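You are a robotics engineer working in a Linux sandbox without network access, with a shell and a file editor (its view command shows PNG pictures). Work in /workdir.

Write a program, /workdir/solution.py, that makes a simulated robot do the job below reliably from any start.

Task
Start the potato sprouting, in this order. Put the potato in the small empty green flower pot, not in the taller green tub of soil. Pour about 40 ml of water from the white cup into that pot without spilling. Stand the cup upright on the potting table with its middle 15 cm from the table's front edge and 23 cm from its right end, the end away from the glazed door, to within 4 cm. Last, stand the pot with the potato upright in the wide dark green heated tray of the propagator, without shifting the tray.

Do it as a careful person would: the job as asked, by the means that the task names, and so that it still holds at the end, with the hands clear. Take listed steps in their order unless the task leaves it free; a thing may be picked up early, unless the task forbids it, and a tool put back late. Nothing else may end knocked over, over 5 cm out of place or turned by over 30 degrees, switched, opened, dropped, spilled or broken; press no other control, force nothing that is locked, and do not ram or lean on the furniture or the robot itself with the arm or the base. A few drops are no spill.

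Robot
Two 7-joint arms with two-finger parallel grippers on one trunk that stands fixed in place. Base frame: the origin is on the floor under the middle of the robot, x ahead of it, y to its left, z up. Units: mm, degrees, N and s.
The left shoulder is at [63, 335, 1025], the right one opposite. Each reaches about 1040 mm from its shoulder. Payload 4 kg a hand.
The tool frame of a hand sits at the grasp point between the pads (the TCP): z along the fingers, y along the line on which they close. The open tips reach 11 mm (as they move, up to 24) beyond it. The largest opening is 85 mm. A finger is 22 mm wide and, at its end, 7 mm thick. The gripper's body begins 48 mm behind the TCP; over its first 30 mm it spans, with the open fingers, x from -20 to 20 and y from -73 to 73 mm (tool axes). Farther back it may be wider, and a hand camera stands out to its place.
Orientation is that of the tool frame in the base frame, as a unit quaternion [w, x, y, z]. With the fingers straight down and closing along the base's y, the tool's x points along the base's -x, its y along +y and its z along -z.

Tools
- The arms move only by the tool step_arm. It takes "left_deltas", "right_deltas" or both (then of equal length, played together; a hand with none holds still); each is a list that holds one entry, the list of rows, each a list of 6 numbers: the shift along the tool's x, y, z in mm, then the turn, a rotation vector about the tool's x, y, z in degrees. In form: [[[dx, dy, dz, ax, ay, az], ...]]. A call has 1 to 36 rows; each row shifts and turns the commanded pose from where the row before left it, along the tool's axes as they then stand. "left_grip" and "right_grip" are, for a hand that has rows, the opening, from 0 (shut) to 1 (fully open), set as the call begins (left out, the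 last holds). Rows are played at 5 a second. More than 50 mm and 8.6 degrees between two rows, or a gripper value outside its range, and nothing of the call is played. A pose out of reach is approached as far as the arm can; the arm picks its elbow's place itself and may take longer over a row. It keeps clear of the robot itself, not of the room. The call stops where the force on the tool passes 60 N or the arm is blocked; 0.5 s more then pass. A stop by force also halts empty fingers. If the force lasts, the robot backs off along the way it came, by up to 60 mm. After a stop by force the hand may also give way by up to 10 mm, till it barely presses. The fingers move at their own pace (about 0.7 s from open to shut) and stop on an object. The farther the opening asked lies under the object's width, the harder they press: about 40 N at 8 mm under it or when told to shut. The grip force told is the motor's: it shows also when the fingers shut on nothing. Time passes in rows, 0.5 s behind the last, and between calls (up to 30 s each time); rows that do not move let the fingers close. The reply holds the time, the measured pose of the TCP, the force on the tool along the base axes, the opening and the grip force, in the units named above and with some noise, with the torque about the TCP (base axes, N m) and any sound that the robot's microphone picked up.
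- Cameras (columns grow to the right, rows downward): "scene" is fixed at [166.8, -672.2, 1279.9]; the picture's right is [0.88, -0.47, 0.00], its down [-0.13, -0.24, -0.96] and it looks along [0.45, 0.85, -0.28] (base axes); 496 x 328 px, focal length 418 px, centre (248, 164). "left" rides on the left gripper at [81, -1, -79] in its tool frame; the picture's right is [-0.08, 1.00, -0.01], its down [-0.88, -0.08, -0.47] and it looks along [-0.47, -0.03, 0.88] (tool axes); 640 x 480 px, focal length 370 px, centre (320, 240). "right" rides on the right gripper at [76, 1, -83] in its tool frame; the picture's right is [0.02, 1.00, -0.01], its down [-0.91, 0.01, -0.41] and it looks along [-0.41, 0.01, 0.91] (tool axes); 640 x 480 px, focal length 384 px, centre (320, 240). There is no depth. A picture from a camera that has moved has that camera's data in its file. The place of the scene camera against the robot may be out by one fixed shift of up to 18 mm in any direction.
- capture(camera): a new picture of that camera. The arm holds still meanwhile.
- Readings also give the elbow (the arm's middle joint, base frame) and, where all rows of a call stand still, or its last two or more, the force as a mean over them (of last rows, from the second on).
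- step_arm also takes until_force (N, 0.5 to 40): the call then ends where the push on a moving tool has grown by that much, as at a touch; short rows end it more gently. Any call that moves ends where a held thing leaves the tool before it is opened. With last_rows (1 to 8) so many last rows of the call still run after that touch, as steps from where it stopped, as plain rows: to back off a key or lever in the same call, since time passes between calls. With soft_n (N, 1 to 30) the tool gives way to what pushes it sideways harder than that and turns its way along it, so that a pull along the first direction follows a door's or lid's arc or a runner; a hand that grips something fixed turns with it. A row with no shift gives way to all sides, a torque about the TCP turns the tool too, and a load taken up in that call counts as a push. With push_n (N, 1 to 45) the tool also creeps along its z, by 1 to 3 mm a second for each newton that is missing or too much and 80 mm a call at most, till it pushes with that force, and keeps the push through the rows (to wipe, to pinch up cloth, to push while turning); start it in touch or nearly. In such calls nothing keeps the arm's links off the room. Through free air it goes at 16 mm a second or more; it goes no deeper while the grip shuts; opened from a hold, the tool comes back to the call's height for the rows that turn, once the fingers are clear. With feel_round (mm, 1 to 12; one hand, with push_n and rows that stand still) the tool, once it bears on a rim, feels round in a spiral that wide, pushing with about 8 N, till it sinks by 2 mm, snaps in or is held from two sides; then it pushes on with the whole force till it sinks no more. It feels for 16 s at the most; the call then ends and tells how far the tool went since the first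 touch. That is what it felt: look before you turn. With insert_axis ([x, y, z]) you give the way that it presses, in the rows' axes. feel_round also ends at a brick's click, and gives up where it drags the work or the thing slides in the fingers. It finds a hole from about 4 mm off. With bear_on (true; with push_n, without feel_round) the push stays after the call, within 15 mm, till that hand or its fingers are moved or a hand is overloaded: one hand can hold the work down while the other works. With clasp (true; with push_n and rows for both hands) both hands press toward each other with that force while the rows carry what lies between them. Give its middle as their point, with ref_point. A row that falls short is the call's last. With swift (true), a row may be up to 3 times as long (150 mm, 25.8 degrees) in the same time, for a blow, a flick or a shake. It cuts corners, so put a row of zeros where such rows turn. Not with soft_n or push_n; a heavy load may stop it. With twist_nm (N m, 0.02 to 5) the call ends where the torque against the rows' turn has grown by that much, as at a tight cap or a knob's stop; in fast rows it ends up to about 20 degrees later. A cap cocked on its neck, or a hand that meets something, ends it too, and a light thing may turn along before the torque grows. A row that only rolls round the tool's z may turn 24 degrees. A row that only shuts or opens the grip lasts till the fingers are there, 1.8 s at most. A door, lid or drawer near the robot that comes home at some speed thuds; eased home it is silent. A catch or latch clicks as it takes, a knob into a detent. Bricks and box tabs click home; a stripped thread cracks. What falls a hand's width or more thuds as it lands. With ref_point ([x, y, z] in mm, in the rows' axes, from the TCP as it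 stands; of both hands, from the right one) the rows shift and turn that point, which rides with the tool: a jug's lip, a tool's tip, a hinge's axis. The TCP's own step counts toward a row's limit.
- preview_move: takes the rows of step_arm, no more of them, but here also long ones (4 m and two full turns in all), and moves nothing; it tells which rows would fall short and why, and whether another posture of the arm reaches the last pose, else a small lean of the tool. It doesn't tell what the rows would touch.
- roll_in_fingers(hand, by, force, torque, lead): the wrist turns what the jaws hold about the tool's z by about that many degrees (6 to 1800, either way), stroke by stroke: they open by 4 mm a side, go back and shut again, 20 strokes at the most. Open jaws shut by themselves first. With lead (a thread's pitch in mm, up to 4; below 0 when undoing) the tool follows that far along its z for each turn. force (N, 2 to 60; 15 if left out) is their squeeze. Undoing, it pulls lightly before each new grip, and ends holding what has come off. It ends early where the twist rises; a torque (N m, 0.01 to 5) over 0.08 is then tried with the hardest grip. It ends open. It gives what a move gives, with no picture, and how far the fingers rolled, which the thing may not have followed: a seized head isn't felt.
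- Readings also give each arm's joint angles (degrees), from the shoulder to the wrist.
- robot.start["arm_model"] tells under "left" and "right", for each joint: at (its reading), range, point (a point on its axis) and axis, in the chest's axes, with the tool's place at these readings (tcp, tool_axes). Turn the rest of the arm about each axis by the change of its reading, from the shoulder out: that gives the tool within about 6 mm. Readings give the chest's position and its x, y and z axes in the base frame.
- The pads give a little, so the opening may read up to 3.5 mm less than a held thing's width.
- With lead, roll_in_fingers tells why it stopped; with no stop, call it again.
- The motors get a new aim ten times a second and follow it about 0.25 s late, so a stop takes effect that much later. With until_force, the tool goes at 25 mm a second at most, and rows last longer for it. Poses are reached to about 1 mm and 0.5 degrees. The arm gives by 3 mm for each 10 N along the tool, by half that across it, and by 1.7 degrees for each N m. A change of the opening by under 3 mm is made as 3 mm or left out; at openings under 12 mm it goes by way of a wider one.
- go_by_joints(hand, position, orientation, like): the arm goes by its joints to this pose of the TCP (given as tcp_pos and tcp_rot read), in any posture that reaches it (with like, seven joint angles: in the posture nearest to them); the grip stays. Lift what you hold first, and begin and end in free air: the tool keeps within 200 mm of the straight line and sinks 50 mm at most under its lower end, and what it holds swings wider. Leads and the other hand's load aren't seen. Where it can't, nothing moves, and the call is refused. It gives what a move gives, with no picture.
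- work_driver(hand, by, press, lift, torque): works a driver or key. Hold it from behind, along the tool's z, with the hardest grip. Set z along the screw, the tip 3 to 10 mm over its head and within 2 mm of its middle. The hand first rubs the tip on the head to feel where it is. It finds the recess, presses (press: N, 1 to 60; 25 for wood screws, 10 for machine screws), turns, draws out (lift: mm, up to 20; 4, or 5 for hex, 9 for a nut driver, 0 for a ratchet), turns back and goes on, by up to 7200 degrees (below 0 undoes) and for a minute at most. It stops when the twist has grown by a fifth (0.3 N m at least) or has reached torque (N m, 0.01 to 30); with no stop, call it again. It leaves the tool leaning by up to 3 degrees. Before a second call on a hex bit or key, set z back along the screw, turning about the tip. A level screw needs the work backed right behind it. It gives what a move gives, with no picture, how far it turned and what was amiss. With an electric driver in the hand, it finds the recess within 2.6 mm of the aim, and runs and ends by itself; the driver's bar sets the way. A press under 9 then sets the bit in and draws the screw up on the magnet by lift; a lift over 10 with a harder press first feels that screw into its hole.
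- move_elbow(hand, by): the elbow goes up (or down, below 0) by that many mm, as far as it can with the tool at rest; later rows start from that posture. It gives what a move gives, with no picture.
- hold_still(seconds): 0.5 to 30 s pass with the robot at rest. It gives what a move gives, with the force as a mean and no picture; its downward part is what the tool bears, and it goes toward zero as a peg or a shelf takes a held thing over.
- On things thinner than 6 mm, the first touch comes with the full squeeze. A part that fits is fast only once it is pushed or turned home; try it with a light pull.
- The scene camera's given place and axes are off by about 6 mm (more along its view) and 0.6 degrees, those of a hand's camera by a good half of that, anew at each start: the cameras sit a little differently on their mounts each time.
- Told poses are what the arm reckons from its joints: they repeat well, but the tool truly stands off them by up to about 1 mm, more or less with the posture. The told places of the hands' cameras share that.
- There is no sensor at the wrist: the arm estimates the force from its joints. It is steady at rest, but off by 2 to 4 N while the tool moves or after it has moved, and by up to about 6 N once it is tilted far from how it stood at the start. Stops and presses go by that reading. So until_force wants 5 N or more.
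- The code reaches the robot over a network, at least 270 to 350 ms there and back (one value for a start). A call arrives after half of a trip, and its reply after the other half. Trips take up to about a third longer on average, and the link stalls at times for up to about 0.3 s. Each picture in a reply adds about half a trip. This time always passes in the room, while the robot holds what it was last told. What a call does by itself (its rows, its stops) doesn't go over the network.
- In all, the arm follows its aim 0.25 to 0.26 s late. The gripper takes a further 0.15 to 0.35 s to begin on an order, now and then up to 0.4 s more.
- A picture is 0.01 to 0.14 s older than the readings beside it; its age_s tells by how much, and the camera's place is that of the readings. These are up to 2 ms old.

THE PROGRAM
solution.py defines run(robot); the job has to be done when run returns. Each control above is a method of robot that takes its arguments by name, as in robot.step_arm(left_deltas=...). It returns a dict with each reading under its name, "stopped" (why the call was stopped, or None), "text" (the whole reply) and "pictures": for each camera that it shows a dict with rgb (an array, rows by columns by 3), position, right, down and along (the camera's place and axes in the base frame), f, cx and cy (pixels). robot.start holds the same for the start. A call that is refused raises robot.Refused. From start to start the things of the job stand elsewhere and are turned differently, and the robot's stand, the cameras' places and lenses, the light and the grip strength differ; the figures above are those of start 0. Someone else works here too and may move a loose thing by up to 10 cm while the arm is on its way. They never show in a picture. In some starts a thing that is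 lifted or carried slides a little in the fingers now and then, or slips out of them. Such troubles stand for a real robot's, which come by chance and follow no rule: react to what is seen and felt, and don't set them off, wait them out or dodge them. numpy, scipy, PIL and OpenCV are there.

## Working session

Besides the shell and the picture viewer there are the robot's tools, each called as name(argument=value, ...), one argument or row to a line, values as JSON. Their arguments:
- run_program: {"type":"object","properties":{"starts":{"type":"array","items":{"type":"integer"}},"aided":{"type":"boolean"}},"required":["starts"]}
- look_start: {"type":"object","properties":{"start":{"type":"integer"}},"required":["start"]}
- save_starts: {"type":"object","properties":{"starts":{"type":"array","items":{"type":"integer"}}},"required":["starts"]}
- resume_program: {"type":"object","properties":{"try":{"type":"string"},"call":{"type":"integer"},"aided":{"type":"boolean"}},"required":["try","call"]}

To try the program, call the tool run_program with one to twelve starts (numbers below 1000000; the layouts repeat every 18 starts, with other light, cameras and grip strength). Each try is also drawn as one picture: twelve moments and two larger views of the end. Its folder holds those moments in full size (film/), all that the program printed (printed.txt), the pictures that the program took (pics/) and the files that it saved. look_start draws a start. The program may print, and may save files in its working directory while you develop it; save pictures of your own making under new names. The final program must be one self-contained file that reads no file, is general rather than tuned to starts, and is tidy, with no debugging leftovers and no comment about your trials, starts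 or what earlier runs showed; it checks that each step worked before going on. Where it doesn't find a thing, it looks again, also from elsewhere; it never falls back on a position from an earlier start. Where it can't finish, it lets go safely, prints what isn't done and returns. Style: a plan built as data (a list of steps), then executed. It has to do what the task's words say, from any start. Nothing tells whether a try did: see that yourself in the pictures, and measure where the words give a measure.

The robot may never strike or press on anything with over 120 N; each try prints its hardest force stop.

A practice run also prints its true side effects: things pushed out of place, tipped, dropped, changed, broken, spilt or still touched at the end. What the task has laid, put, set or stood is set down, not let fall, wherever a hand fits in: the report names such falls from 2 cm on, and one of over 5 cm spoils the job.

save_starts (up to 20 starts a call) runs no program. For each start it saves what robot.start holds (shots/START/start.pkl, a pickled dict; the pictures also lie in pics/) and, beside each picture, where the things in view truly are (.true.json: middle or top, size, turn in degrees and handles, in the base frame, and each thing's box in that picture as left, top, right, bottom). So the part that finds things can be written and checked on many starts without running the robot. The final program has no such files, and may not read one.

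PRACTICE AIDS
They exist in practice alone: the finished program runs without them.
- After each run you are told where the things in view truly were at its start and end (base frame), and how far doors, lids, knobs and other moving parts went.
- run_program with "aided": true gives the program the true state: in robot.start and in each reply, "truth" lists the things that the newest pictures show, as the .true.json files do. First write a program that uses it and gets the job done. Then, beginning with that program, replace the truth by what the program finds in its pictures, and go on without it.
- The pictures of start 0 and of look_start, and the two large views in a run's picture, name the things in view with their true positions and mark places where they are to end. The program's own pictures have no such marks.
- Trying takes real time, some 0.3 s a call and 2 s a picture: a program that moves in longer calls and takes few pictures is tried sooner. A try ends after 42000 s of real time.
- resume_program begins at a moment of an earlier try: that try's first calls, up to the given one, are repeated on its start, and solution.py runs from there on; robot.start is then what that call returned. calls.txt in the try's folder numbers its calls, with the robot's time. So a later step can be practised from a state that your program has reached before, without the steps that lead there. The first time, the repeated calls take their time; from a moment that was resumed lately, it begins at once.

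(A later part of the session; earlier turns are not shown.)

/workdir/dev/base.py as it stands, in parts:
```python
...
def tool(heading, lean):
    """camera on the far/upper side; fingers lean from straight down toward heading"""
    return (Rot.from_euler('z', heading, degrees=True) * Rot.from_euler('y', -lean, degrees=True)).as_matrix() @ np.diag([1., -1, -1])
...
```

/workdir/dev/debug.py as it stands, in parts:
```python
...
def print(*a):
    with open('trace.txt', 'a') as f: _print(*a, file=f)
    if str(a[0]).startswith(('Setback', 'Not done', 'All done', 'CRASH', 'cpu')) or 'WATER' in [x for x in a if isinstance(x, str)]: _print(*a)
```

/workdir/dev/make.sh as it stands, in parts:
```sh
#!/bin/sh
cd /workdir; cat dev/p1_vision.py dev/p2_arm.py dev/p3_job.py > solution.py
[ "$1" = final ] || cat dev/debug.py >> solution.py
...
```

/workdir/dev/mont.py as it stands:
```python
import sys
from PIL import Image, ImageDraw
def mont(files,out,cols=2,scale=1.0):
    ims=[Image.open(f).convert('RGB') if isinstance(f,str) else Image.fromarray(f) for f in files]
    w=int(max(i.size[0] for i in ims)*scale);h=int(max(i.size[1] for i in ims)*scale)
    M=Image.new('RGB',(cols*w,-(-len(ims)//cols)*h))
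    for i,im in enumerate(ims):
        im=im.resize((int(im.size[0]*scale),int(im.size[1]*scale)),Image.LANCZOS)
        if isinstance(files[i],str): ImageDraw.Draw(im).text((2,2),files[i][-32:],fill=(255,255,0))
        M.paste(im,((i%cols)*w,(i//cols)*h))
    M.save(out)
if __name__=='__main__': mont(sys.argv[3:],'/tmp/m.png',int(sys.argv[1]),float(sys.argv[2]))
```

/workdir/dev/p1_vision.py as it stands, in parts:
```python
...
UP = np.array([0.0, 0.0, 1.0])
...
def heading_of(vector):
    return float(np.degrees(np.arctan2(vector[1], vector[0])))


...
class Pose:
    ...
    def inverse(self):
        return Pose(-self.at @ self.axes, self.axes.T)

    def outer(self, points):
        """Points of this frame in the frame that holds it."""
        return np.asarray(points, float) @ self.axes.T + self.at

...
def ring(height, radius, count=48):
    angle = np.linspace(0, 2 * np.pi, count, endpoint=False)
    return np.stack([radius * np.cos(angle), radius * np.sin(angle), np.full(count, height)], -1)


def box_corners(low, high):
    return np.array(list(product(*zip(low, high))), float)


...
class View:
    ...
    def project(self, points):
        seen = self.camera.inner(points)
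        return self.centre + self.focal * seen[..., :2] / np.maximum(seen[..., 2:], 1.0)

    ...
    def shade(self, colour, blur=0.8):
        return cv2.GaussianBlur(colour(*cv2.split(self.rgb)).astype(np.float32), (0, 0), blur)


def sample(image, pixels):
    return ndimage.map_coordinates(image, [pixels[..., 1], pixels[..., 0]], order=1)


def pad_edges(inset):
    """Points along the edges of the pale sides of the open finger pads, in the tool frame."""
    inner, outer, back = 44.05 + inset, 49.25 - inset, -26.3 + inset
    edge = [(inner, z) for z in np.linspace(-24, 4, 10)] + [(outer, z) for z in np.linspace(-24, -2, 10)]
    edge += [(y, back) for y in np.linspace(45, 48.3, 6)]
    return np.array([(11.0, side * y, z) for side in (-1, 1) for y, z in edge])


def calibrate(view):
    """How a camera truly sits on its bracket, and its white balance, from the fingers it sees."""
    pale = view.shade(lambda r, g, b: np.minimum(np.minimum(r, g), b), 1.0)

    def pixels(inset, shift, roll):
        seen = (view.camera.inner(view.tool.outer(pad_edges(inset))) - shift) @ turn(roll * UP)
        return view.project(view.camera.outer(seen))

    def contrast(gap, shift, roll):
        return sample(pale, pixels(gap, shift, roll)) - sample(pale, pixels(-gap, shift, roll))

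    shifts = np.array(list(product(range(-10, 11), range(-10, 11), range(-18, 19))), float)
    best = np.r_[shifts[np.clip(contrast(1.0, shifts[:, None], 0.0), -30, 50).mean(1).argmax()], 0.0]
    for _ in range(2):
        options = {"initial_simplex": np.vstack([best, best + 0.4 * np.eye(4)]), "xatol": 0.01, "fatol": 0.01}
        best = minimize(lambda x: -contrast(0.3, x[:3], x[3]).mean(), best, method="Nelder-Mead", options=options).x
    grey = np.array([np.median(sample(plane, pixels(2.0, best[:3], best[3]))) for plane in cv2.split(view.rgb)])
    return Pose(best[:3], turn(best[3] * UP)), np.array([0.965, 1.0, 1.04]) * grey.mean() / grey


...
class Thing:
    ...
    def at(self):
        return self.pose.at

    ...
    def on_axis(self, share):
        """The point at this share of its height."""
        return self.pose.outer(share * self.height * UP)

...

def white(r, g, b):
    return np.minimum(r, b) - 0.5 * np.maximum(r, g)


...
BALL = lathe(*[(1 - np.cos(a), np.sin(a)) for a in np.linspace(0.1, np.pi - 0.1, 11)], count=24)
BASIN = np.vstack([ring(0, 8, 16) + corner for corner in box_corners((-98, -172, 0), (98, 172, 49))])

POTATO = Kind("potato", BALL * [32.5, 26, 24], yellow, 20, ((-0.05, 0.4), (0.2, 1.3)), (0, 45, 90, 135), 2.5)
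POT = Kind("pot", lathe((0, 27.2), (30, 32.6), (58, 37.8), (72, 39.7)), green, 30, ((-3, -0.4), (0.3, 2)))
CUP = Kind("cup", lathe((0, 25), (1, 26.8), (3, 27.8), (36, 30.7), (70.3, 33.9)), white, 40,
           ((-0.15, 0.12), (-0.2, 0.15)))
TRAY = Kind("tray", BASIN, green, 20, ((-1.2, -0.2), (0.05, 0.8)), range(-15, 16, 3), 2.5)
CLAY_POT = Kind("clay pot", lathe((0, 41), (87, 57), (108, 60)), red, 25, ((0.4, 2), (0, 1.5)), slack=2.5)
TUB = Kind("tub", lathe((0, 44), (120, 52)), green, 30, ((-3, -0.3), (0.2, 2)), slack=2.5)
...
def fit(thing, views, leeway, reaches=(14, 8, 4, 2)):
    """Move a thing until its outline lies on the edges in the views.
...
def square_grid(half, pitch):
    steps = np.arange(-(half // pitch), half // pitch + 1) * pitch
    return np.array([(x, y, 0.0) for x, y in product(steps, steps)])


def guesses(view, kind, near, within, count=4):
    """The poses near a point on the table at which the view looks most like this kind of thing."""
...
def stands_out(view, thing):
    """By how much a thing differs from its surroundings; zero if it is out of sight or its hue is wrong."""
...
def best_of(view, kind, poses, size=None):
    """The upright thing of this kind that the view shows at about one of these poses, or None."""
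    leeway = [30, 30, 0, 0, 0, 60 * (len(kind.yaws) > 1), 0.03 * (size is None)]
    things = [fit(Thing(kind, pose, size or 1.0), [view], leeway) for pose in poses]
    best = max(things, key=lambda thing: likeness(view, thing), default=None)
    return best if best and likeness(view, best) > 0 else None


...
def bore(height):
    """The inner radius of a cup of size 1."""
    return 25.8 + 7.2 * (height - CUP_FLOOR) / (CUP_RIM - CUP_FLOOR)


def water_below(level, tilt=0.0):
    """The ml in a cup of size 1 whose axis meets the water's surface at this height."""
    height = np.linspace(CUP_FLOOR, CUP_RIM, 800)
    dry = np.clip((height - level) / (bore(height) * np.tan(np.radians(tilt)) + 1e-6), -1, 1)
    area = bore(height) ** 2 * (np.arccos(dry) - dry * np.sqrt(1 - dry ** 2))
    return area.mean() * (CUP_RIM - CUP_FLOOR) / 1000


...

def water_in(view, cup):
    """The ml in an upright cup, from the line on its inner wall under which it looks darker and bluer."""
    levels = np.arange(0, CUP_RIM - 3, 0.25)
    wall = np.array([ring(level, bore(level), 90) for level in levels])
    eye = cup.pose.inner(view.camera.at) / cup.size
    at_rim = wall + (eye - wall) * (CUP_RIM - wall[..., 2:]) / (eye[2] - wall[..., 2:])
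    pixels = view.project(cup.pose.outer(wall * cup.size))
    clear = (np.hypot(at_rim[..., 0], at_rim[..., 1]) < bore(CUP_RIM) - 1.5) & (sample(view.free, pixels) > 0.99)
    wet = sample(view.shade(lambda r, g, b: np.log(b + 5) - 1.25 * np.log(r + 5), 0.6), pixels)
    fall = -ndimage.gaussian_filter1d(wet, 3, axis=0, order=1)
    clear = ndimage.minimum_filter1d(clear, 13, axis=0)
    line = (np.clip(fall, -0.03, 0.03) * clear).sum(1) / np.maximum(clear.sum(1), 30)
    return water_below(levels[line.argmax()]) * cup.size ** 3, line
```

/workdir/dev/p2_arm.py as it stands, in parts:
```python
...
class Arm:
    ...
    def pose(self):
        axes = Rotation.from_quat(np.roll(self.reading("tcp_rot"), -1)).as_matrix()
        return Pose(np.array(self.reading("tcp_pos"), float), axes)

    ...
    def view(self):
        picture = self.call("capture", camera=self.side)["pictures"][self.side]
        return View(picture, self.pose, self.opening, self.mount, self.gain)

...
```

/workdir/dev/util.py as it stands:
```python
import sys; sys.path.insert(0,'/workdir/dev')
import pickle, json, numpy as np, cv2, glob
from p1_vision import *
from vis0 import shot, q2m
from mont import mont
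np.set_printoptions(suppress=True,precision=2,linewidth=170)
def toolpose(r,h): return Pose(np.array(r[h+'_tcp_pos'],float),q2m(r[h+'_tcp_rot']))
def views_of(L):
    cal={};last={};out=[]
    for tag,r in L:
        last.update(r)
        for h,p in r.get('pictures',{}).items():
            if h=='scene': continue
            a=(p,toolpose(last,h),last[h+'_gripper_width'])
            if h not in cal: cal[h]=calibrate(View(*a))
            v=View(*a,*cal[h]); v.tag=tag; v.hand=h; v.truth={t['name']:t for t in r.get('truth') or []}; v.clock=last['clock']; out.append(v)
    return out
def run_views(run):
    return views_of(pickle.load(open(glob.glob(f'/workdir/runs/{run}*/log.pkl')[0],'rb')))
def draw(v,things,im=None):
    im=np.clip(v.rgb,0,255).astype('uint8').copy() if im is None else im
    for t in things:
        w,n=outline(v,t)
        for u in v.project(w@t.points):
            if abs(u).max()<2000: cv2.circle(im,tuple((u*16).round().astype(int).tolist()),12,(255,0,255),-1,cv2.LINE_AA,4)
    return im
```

View /workdir/runs/009_start1/film.png

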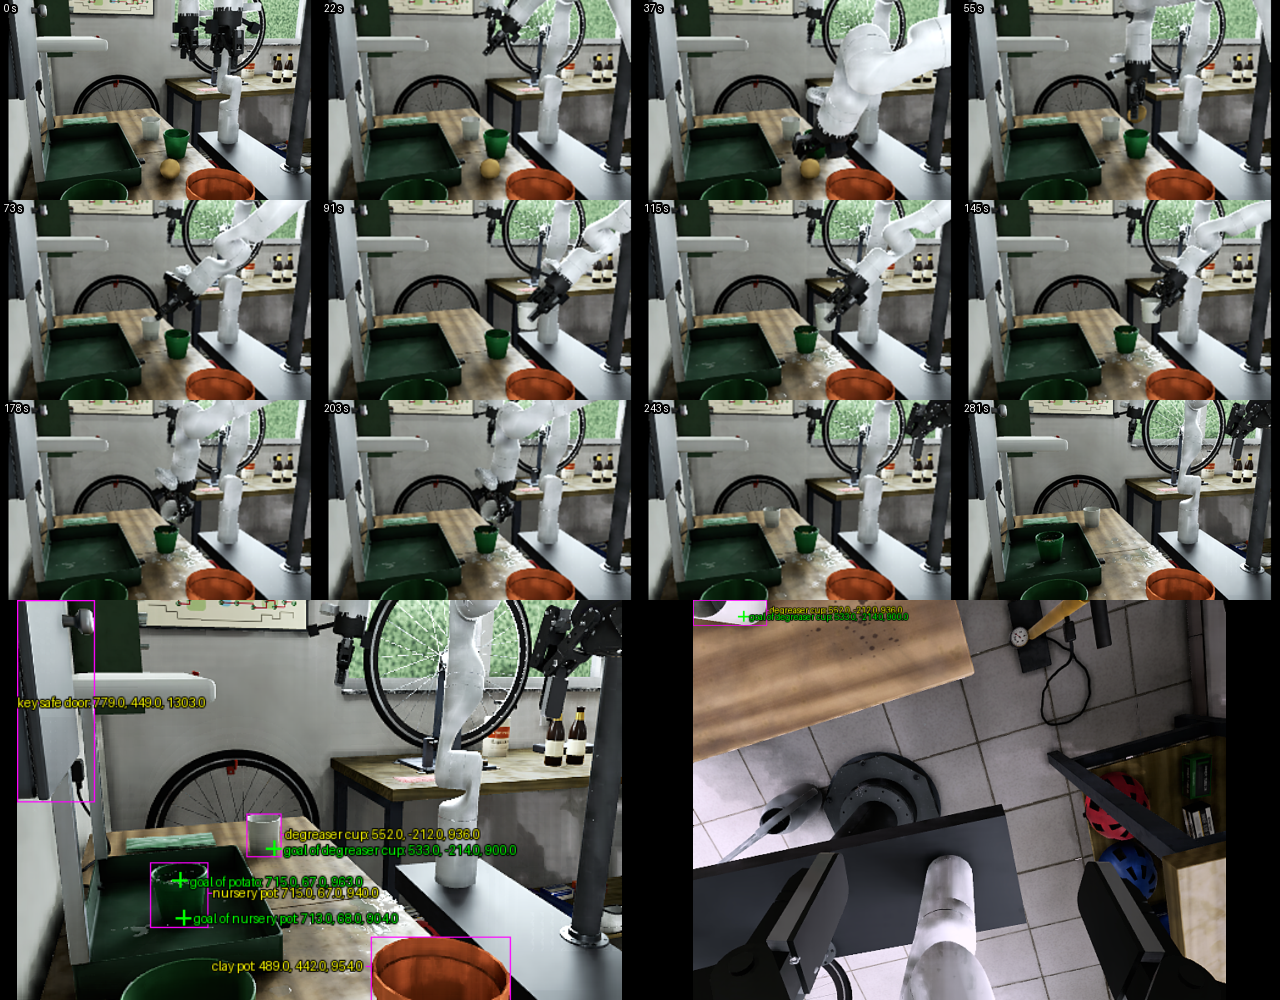

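```bash
cd /workdir; cat > dev/tr.py <<'E'
import sys; sys.path.insert(0,'/workdir/dev')
from util import *
L=pickle.load(open(glob.glob(f'/workdir/runs/{sys.argv[1]}*/log.pkl')[0],'rb'))
last={}; R={}
for i,(t,r) in enumerate(L):
    R.update(r)
    for o in r.get('truth') or []:
        if o['name'] in ('potato','nursery pot','degreaser cup','clay pot') and (len(sys.argv)<3 or o['name'].endswith(tuple(sys.argv[2:]))):
            c=np.r_[o['centre'],o['tilt']]
            if o['name'] not in last or abs(c-last[o['name']]).max()>2.5: print(i,t[:4],R['clock'],o['name'][-6:],c,o['yaw'],'L',np.round(R['left_tcp_pos']),'R',np.round(R['right_tcp_pos'])); last[o['name']]=c
E
python dev/tr.py 009 pot potato; sed -n 50,60p runs/009_start1/calls.txt;  python - <<'E'
import sys; sys.path.insert(0,'/workdir/dev')
from util import *
L=pickle.load(open('/workdir/runs/009_start1/log.pkl','rb'))
for i in range(50,60): print(i,L[i][0],L[i][1].get('left_tcp_pos'),L[i][1].get('left_force'),[o['centre'] for o in L[i][1].get('truth',[]) if o['name'] in('nursery pot','degreaser cup')])
E
```

```text
0 star 0.0 potato [514. 216. 924.   3.] 77.0 L [ 344.  151. 1184.] R [ 361. -106. 1184.]
0 star 0.0 ry pot [460.  93. 936.   0.] 21.0 L [ 344.  151. 1184.] R [ 361. -106. 1184.]
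0 star 0.0 ay pot [489. 442. 954.   0.] -75.0 L [ 344.  151. 1184.] R [ 361. -106. 1184.]
22 step 47.5 potato [513. 216. 943.   4.] 78.0 L [514. 223. 954.] R [ 341. -420. 1230.]
25 step 54.6 potato [ 459.   93. 1034.   41.] 131.0 L [ 460.   92. 1047.] R [ 341. -420. 1230.]
27 step 57.3 potato [460.  94. 995.  41.] 131.0 L [ 460.   92. 1008.] R [ 341. -420. 1230.]
28 step 59.8 potato [459.  94. 984.  41.] 131.0 L [460.  92. 997.] R [ 341. -420. 1230.]
29 step 62.0 potato [457.  98. 932.  42.] 115.0 L [460.  92. 997.] R [ 341. -420. 1230.]
29 step 62.0 ry pot [458.  96. 936.   0.] 26.0 L [460.  92. 997.] R [ 341. -420. 1230.]
54 step 105.1 potato [457.  95. 938.  39.] 117.0 L [ 422.   81. 1021.] R [ 341. -420. 1230.]
54 step 105.1 ry pot [459.  93. 942.   2.] 26.0 L [ 422.   81. 1021.] R [ 341. -420. 1230.]
55 hold 109.0 potato [484.  52. 934.  64.] 49.0 L [ 422.   81. 1021.] R [ 341. -420. 1230.]
55 hold 109.0 ry pot [482.  52. 936.   0.] -16.0 L [ 422.   81. 1021.] R [ 341. -420. 1230.]
115 step 258.7 potato [483.  54. 953.  65.] 48.0 L [ 340.  420. 1233.] R [478.  47. 973.]
115 step 258.7 ry pot [482.  53. 956.   0.] -16.0 L [ 340.  420. 1233.] R [478.  47. 973.]
118 step 264.6 potato [ 717.   67. 1009.   65.] 17.0 L [ 340.  420. 1233.] R [ 709.   64. 1028.]
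118 step 264.6 ry pot [ 715.   67. 1011.    2.] -46.0 L [ 340.  420. 1233.] R [ 709.   64. 1028.]
120 step 267.6 potato [717.  67. 954.  64.] 17.0 L [ 340.  420. 1233.] R [709.  64. 973.]
120 step 267.6 ry pot [715.  67. 956.   3.] -46.0 L [ 340.  420. 1233.] R [709.  64. 973.]
121 step 271.2 potato [717.  69. 938.  70.] 10.0 L [ 340.  420. 1233.] R [709.  64. 959.]
121 step 271.2 ry pot [716.  67. 942.   3.] -46.0 L [ 340.  420. 1233.] R [709.  64. 959.]
122 step 273.5 ry pot [715.  67. 940.   0.] -46.0 L [ 340.  420. 1233.] R [709.  64. 959.]
50 90.9 s step_arm
51 91.3 s capture
52 91.8 s capture
53 98.1 s step_arm
54 105.1 s step_arm
55 109.0 s hold_still
56 115.2 s step_arm
57 115.6 s preview_move
58 117.5 s step_arm
59 117.8 s capture
60 118.5 s preview_move
50 step_arm [352.2, 88.1, 1028.5] [-1.1, 0.3, -0.4] [[458.0, 96.0, 936.0], [357.0, 88.0, 1019.0]]
51 capture None None [[458.0, 96.0, 936.0], [357.0, 88.0, 1019.0]]
52 capture None None [[458.0, 96.0, 936.0], [357.0, 88.0, 1019.0]]
53 step_arm [415.2, 78.2, 1025.2] [1.0, 1.3, -0.4] [[458.0, 96.0, 936.0], [413.0, 75.0, 1015.0]]
54 step_arm [422.1, 81.0, 1021.0] [-0.5, 0.3, 0.5] [[459.0, 93.0, 942.0], [416.0, 76.0, 1013.0]]
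55 hold_still [422.1, 81.0, 1021.2] [0.0, 0.8, 0.1] [[482.0, 52.0, 936.0], [416.0, 76.0, 1014.0]]
56 step_arm [421.5, 80.6, 1028.5] [-0.8, -0.2, 0.6] [[482.0, 52.0, 936.0], [426.0, 81.0, 1019.0]]
57 preview_move None None [[482.0, 52.0, 936.0], [426.0, 81.0, 1018.0]]
58 step_arm [356.7, 59.3, 1027.7] [-0.3, 0.0, 0.7] [[482.0, 52.0, 936.0], [361.0, 61.0, 1018.0]]
59 capture None None [[482.0, 52.0, 936.0], [362.0, 61.0, 1018.0]]
```

```bash
cd /workdir; python - <<'E'
s=open('dev/util.py').read()
s=s.replace("for tag,r in L:","for i,(tag,r) in enumerate(L):").replace("v.tag=tag;","v.tag=tag; v.i=i;")
s+='''
KINDS={k.name:k for k in (POTATO,POT,CUP,TRAY,CLAY_POT,TUB)}
def notes(run):
    N=pickle.load(open(glob.glob(f'/workdir/runs/{run}*/notes.pkl')[0],'rb'))
    return [(i,w,t and Thing(KINDS[t[0]],Pose(t[1],t[2]),t[3],t[4])) for i,w,t in N]
def sheet(ims,cols,scale=1,out='/tmp/m.png'):
    ims=list(ims)+[np.zeros_like(ims[0])]*(-len(ims)%cols)
    im=np.vstack([np.hstack(ims[i:i+cols]) for i in range(0,len(ims),cols)])
    cv2.imwrite(out,cv2.resize(im,None,fx=scale,fy=scale,interpolation=cv2.INTER_AREA)[...,::-1])
def label(im,t,s=1.0): return cv2.putText(np.ascontiguousarray(im),str(t),(6,int(30*s)),0,s,(255,0,255),2)
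'''
open('dev/util.py','w').write(s)
E
cat > /tmp/b.py <<'E'
import sys,time; sys.path.insert(0,'/workdir/dev')
from util import *
V={v.i:v for v in run_views('009')}
ims=[]
for i,w,t in notes('009'):
    if w=='water' and i in (52,63,95):
        v=V[i]; ml,line=water_in(v,t); c=v.project(t.on_axis(.3)).astype(int)
        im=draw(v,[t]); ims.append(label(cv2.resize(im[c[1]-150:c[1]+100,c[0]-125:c[0]+125],None,fx=2,fy=2),i))
        print(i,ml,(1000*line[:170:4]).round().astype(int))
sheet(ims,3)
print([(l,round(water_below(l))) for l in range(4,40,3)])
E
python /tmp/b.py
```

```text
52 61.14374095973994 [ 0 -1 -1 -1 -1 -1  0  3  3  2  2  2  2  0  0  0  0  0 -1 -1 -1 -2 -2 -2 -2 -2 -2 -1  5 10 10 10  8  5  4  3  2  2  2  2  2  2  2]
63 29.37310763563955 [ 0 -1  0  1  1  1  0  0  0  0  0  0  0  1  1  2  4  5  4  4  3  1  1  1  1  1  1  1  1  2  2  2  2  2  2  2  2  2  2  2  2  2  2]
95 23.586707101237064 [ 0 -1  0  1  1  0  0  0  0  0  1  2  3  4  4  4  4  3  1  1  0  0  1  1  1  1  1  1  1  1  2  2  1  1  1  2  2  2  2  2  1  1  1]
[(4, 2), (7, 8), (10, 15), (13, 21), (16, 28), (19, 35), (22, 42), (25, 50), (28, 57), (31, 65), (34, 73), (37, 81)]
```

View /tmp/m.png

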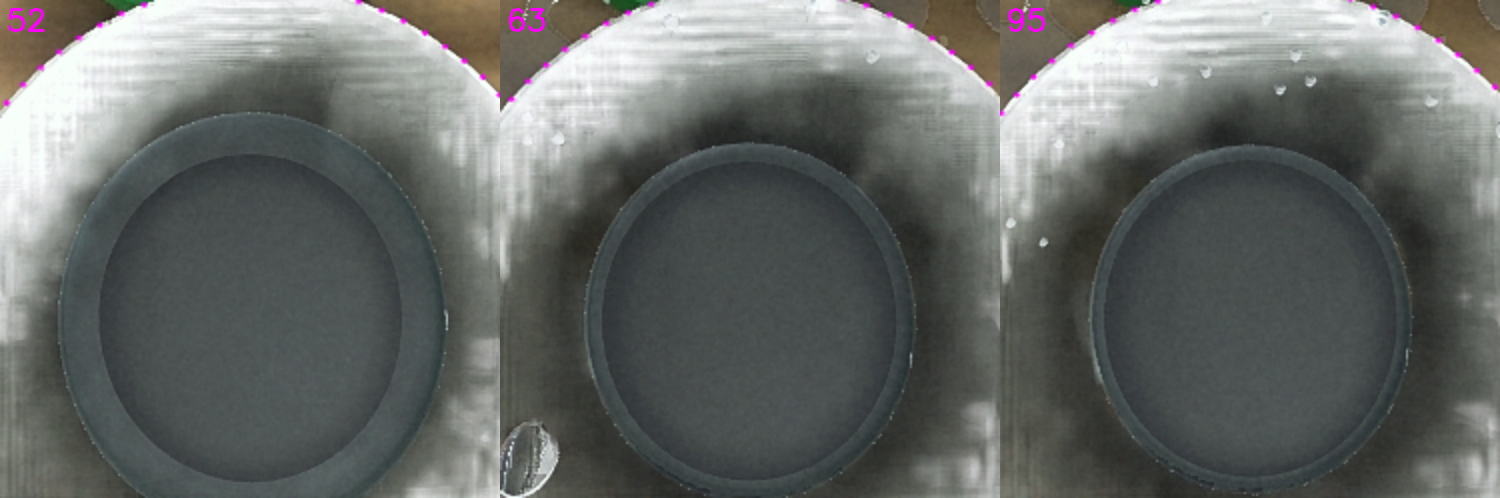

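```bash
cd /workdir; cat > /tmp/b.py <<'E'
import sys,time; sys.path.insert(0,'/workdir/dev')
from util import *
V={v.i:v for v in run_views('009')}
ims=[]
for i in (5,7,11):
    v=V[i]; ts=[]
    for k in (TRAY,CUP,POTATO):
        for g in guesses(v,k,np.array([540,190,900.]),360)[:2]:
            t=fit(Thing(k,g),[v],[30,30,0,0,0,60*(len(k.yaws)>1),.03]); ts.append(t)
            print(i,k.name,g.at[:2],t.at[:2],round(t.size,2),round(t.match,2),round(stands_out(v,t)))
    ims.append(draw(v,ts))
ims+=[np.repeat(np.clip(128+3*V[i].shade(green),0,255).astype('uint8')[...,None],3,2) for i in (5,7,11)]
sheet(ims,3,.75)
E
python /tmp/b.py; tail -32 runs/009_start1/trace.txt | cut -c1-130 | grep -v "see pot "
```

```text
5 tray [748.  70.] [743.46  72.22] 0.98 0.66 4
5 tray [748. -10.] [745.57  -5.36] 0.99 0.42 3
5 cup [580. 546.] [579.56 543.37] 0.98 0.43 0
5 cup [504. -66.] [504.72 -64.08] 1.01 0.75 24
5 potato [516. 214.] [515.15 215.14] 1.02 1.0 49
5 potato [576. -50.] [577.02 -49.74] 1.02 0.56 6
7 tray [748.  70.] [739.67  68.  ] 1.01 0.61 0
7 tray [716.  70.] [713.66  66.52] 1.01 0.66 -1
7 cup [504. -66.] [504.66 -65.53] 1.01 1.0 66
7 potato [516. 218.] [516.   216.54] 1.01 1.0 36
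7 potato [ 852. -146.] [ 855.07 -145.53] 0.96 0.56 8
11 tray [716.  62.] [714.99  65.3 ] 1.01 0.91 23
11 tray [716. 150.] [719.78 135.73] 1.0 0.22 0
11 cup [504. -66.] [504.99 -65.84] 1.02 1.0 57
11 cup [344. 194.] [345.69 190.37] 0.99 0.3 -1
11 potato [516. 214.] [515.86 215.09] 1.03 1.0 43
11 potato [484. 418.] [485.24 417.53] 1.11 0.88 0
#87 t194 WATER 28.8
#93 t219 at left [381.0, 16.0, 1028.0] [10.0, 43.0] J [118, 22, 62, 111, 29, 47, -90] E 1412
#94 t219 load [-3.4, 0.1, 10.5] [39.2, 0.6, -41.8] 1.0 w 64.0 18.7
#95 t219 WATER 23.6
#95 t219 == take
#95 t219 == stand_cup
#95 t219 corner ([415.1, -451.9, 900.4], 3.5)
#97 t228 at left [548.0, -210.0, 965.0] [-45.0, 43.0] J [51, 37, 4, 86, 0, 14, -5] E 1362
#98 t228 load [-3.0, -0.2, 10.2] [39.1, 0.6, -41.9] 1.0 w 64.0 19.5
   #100 ["stopped in row 13 (left hand): the force on the tool changed by as much as was asked; the commanded pose now lies on the
#100 t233 touch at 1.1
#103 t237 see cup ([550.9, -212.2, 901.5], np.float64(1.008), 1.0, 60)
#103 t237 == rest
#104 t243 at left [340.0, 420.0, 1230.0] [15.0, 10.0] J [39, -13, 40, 81, 11, 99, -10] E 1435
#104 t243 == take
#107 t249 at right [451.0, -0.0, 1011.0] [60.0, 42.0] J [11, 12, -19, 117, -51, 22, 75] E 1437
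#116 t259 load [-7.0, -0.1, 17.6] [39.1, 1.2, -41.8] 0.91 w 72.8 30.1
#116 t259 == stand_pot_in_tray
#118 t265 at right [709.0, 62.0, 1027.0] [30.0, 43.0] J [46, 38, 25, 74, -27, 29, 18] E 1356
#119 t265 load [-7.7, -0.2, 18.3] [38.6, 3.0, -42.3] 0.91 w 72.8 30.1
   #121 ["stopped in row 14 (right hand): the force on the tool changed by as much as was asked; the commanded pose now lies on th
#121 t271 touch at 0.9
#124 t276 == rest
#125 t281 at right [340.0, -420.0, 1230.0] [-15.0, 10.0] J [57, -19, 47, 82, 18, 101, -20] E 1424
All done.
cpu 12 #125 t281
```

View /tmp/m.png

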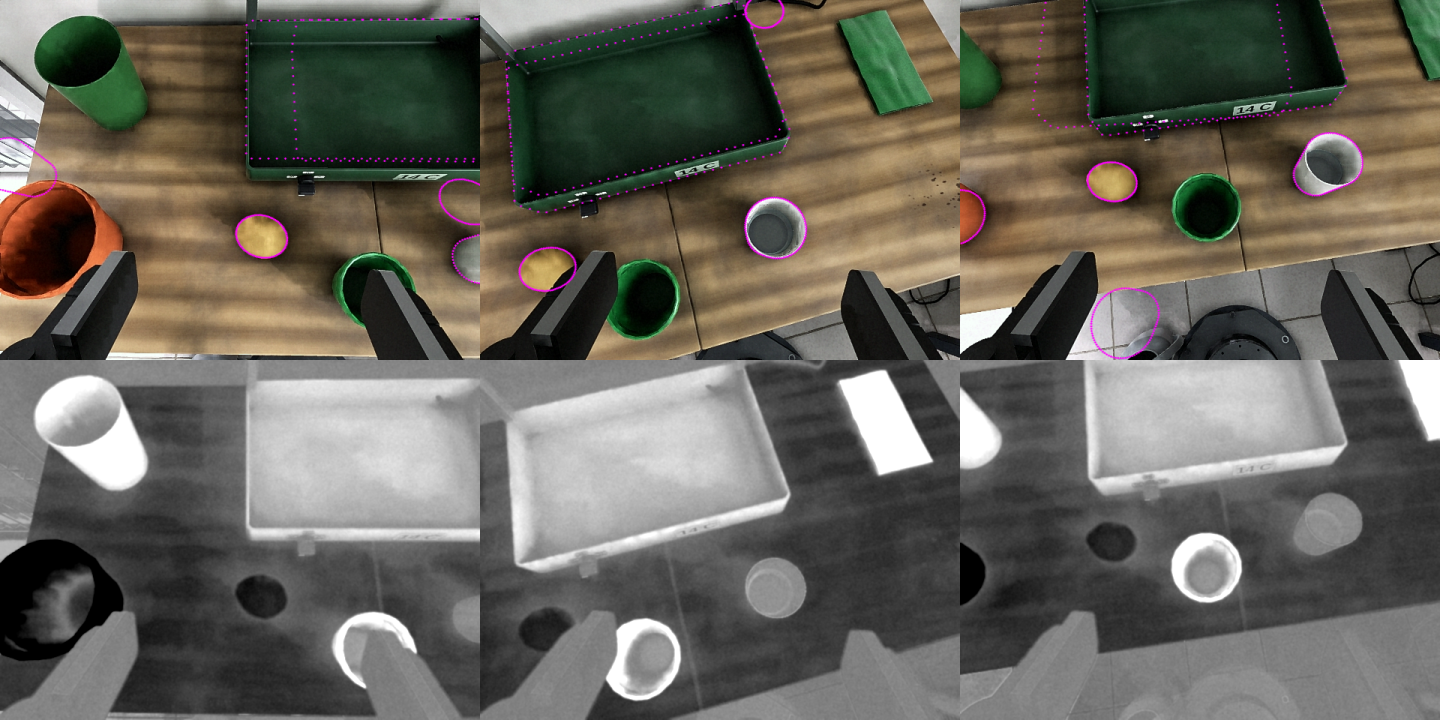

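```bash
cd /workdir; python - <<'E'
s=open('dev/p1_vision.py').read()
a=s.index('def water_in')
s=s[:a]+'''def gauge(view, cup):
    """The ml in a cup that is seen from above, and the cup with its axis set through the water's middle.

    The water shows as a disc that is bluer than the cup's wall; it looks larger the higher it stands.
    """
    blue = view.shade(lambda r, g, b: np.log((b + 10) / (r + 10)), 1.0)
    light = view.shade(lambda r, g, b: np.log(r + g + b + 30), 0.7)
    circle, mouth = ring(0, cup.size, 60), cup.on_axis(1)

    def middle(disc):
        return cup.pose.outer(disc * UP * cup.size) + disc * [1, 1, 0]

    def steps(shade, disc, gap):
        inside, outside = (view.project(middle(disc) + circle * (bore(disc[..., 2:]) + by)) for by in (-gap, gap))
        return (sample(shade, inside) - sample(shade, outside)) * sample(view.free, outside)

    def edge(disc):
        return np.tanh(10 * steps(blue, disc, 0.6)).mean() + np.tanh(3 * np.abs(steps(light, disc, 0.3))).mean()

    discs = np.vstack([square_grid(8, 1.0) + level * UP for level in range(4, 56, 2)])
    disc = discs[np.tanh(10 * steps(blue, discs[:, None], 1.0)).mean(1).argmax()]
    disc = climb(edge, disc, [0.5, 0.5, 1.5])
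    axes = Rotation.align_vectors([mouth - middle(disc)], [cup.pose.axes[:, 2]])[0].as_matrix() @ cup.pose.axes
    return water_below(disc[2]) * cup.size ** 3, replace(cup, pose=Pose(mouth - cup.height * axes[:, 2], axes)), disc, edge(disc), np.median(steps(blue, disc, 1.0))
'''
a=s.index("    for _ in range(2):\n        options"); b=s.index("    grey = np.array")
s=s[:a]+"    best = climb(lambda x: contrast(0.3, x[:3], x[3]).mean(), best, [0.4] * 4)\n"+s[b:]
s=s.replace('''def pad_edges''','''def climb(score, start, steps):
    """The point near the start at which a score is highest."""
    for _ in range(2):
        options = {"initial_simplex": np.vstack([start, start + np.diag(steps)]), "xatol": 0.01, "fatol": 0.01}
        start = minimize(lambda x: -score(x), start, method="Nelder-Mead", options=options).x
    return start


def pad_edges''')
s=s.replace('''def white(r''','''def dark_green(r, g, b):
    return 100 * np.clip(np.log((g + 10) / (r + 10)), 0, 0.25)


def white(r''')
s=s.replace('''BASIN = np.vstack([ring(0, 8, 16) + corner for corner in box_corners((-98, -172, 0), (98, 172, 49))])
''','''# The tray's back wall is higher than the others, which from the front looks like a deeper tray.
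BASIN = np.vstack([ring(0, 8, 16) + corner for corner in box_corners((-98, -172, 0), (123, 172, 49))])
''').replace('BASIN, green, 20, ((-1.2, -0.2), (0.05, 0.8)), range(-15, 16, 3), 2.5)','BASIN, dark_green, 20, ((-1.2, -0.2), (0.05, 0.8)), range(-15, 16, 3), 4.0)')
open('dev/p1_vision.py','w').write(s)
E
cat > /tmp/b.py <<'E'
import sys,time; sys.path.insert(0,'/workdir/dev')
from util import *
V={v.i:v for v in run_views('009')}
for i in (5,7,9,11):
    v=V[i]; t=best_of(v,TRAY,guesses(v,TRAY,np.array([540,190,900.]),360)); print(i,t and (t.at,heading_of(t.pose.axes[:,0]),t.size,t.match,stands_out(v,t)))
for i,w,t in notes('009'):
    if w in('water','load') and t.kind is CUP:
        v=V[i]; t0=time.time(); ml,c,*r=gauge(v,t); print(i,round(ml,1),np.round(np.hstack(r),2),'tilt',round(t.pose.tilt,1),round(c.pose.tilt,1),v.truth['degreaser cup']['tilt'],round(time.time()-t0,2))
V=run_views('006'); v=V[11]; c=best_of(v,CUP,[Pose(np.r_[v.truth['degreaser cup']['centre'][:2],902])]); print(c.size); held=v.tool.inverse()@c.pose
for v in V[11:37]:
    if v.hand=='left' and (v.tool@held).tilt<3:
        t=fit(replace(c,pose=v.tool@held),[v],[12,12,12,4,4,4,0]); ml,c2,*r=gauge(v,t); print(v.i,v.tag,round(ml,1),np.round(np.hstack(r),2),'tilt',round(t.pose.tilt,1),round(c2.pose.tilt,1),v.truth['degreaser cup']['tilt'])
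E
python /tmp/b.py
```

```text
5 (array([713.98,  64.4 , 900.  ]), 3.220120036753218, np.float64(1.015359004284344), 0.9402985074626866, 21.325164794921875)
7 (array([714.43,  66.9 , 900.  ]), 3.3133870326628156, np.float64(1.0101193528840953), 0.9555555555555556, 21.940147399902344)
9 (array([714.85,  69.6 , 900.  ]), 3.4740961503792627, np.float64(1.0135912387477457), 1.0, 22.555639266967773)
11 (array([714.99,  65.83, 900.  ]), 3.271837137294339, np.float64(1.00748232634192), 0.9649122807017544, 25.0)
46 63.5 [-0.21  0.57 30.44  0.97  0.15] tilt 0.3 0.6 0 0.1
51 62.9 [-0.18  0.23 30.21  0.95  0.14] tilt 0.3 0.6 0 0.08
52 62.9 [-0.21  0.26 30.19  0.95  0.14] tilt 0.3 0.6 0 0.08
59 28.6 [-0.42  0.05 16.21  1.19  0.15] tilt 0.1 0.5 1 0.08
62 30.3 [-0.79 -0.09 16.89  1.24  0.15] tilt 0.4 0.9 1 0.08
63 30.2 [-0.71  0.03 16.81  1.24  0.15] tilt 0.4 0.9 1 0.08
70 25.1 [-0.7  -0.28 14.68  1.27  0.15] tilt 0.4 0.7 1 0.08
71 25.3 [-0.59 -0.26 14.73  1.29  0.15] tilt 0.4 0.6 1 0.08
78 24.9 [-0.52 -0.32 14.57  1.29  0.15] tilt 0.5 0.7 1 0.08
79 25.5 [-0.6  -0.45 14.84  1.29  0.16] tilt 0.5 0.8 1 0.08
86 25.1 [-0.49 -0.34 14.7   1.29  0.15] tilt 0.5 0.7 1 0.09
87 24.9 [-0.51 -0.35 14.54  1.3   0.15] tilt 0.5 0.7 1 0.08
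94 24.5 [-0.63 -0.23 14.43  1.29  0.15] tilt 0.3 0.9 1 0.08
95 24.9 [-0.68 -0.26 14.58  1.31  0.15] tilt 0.3 0.9 1 0.08
98 25.5 [-0.81  0.68 14.81  1.32  0.15] tilt 0.1 1.2 1 0.09
0.9892329266506046
25 snap  53.3 [-0.42  0.59 27.07  1.18  0.18] tilt 0.1 0.9 0
27 snap  54.2 [-0.26  1.02 27.45  1.23  0.17] tilt 0.4 1.1 0
29 snap  54.0 [-0.29 -0.47 27.34  1.42  0.18] tilt 0.3 0.9 0
60 snap 0 11.8 [-0.56 -0.94  8.9   1.4   0.11] tilt 0.2 1.0 0
67 snap 0 5.0 [-0.25 -0.76  5.55  1.32  0.14] tilt 0.3 0.4 0
74 snap 0 2.2 [-0.03 -0.67  4.23  1.3   0.06] tilt 0.5 0.1 0
81 snap 0 2.9 [ 0.12 -0.6   4.61  1.05  0.02] tilt 0.5 0.4 1
84 snap  127.4 [ 7.16 -8.1  54.5   0.46  0.  ] tilt 0.1 34.6 0
```

```bash
cd /workdir; ls runs/007_start0/pics | grep left.png | tr '\n' ' '; python dev/mont.py 3 0.7 $(ls runs/007_start0/pics/*left.png | head -7 | tail -6) $(ls runs/007_start0/pics/*right.png | tail -6 | sed -n '1p;3p;4p')
```

```text
035_left.png 045_left.png 051_left.png 057_left.png 063_left.png 069_left.png 075_left.png 083_left.png 087_left.png 
```

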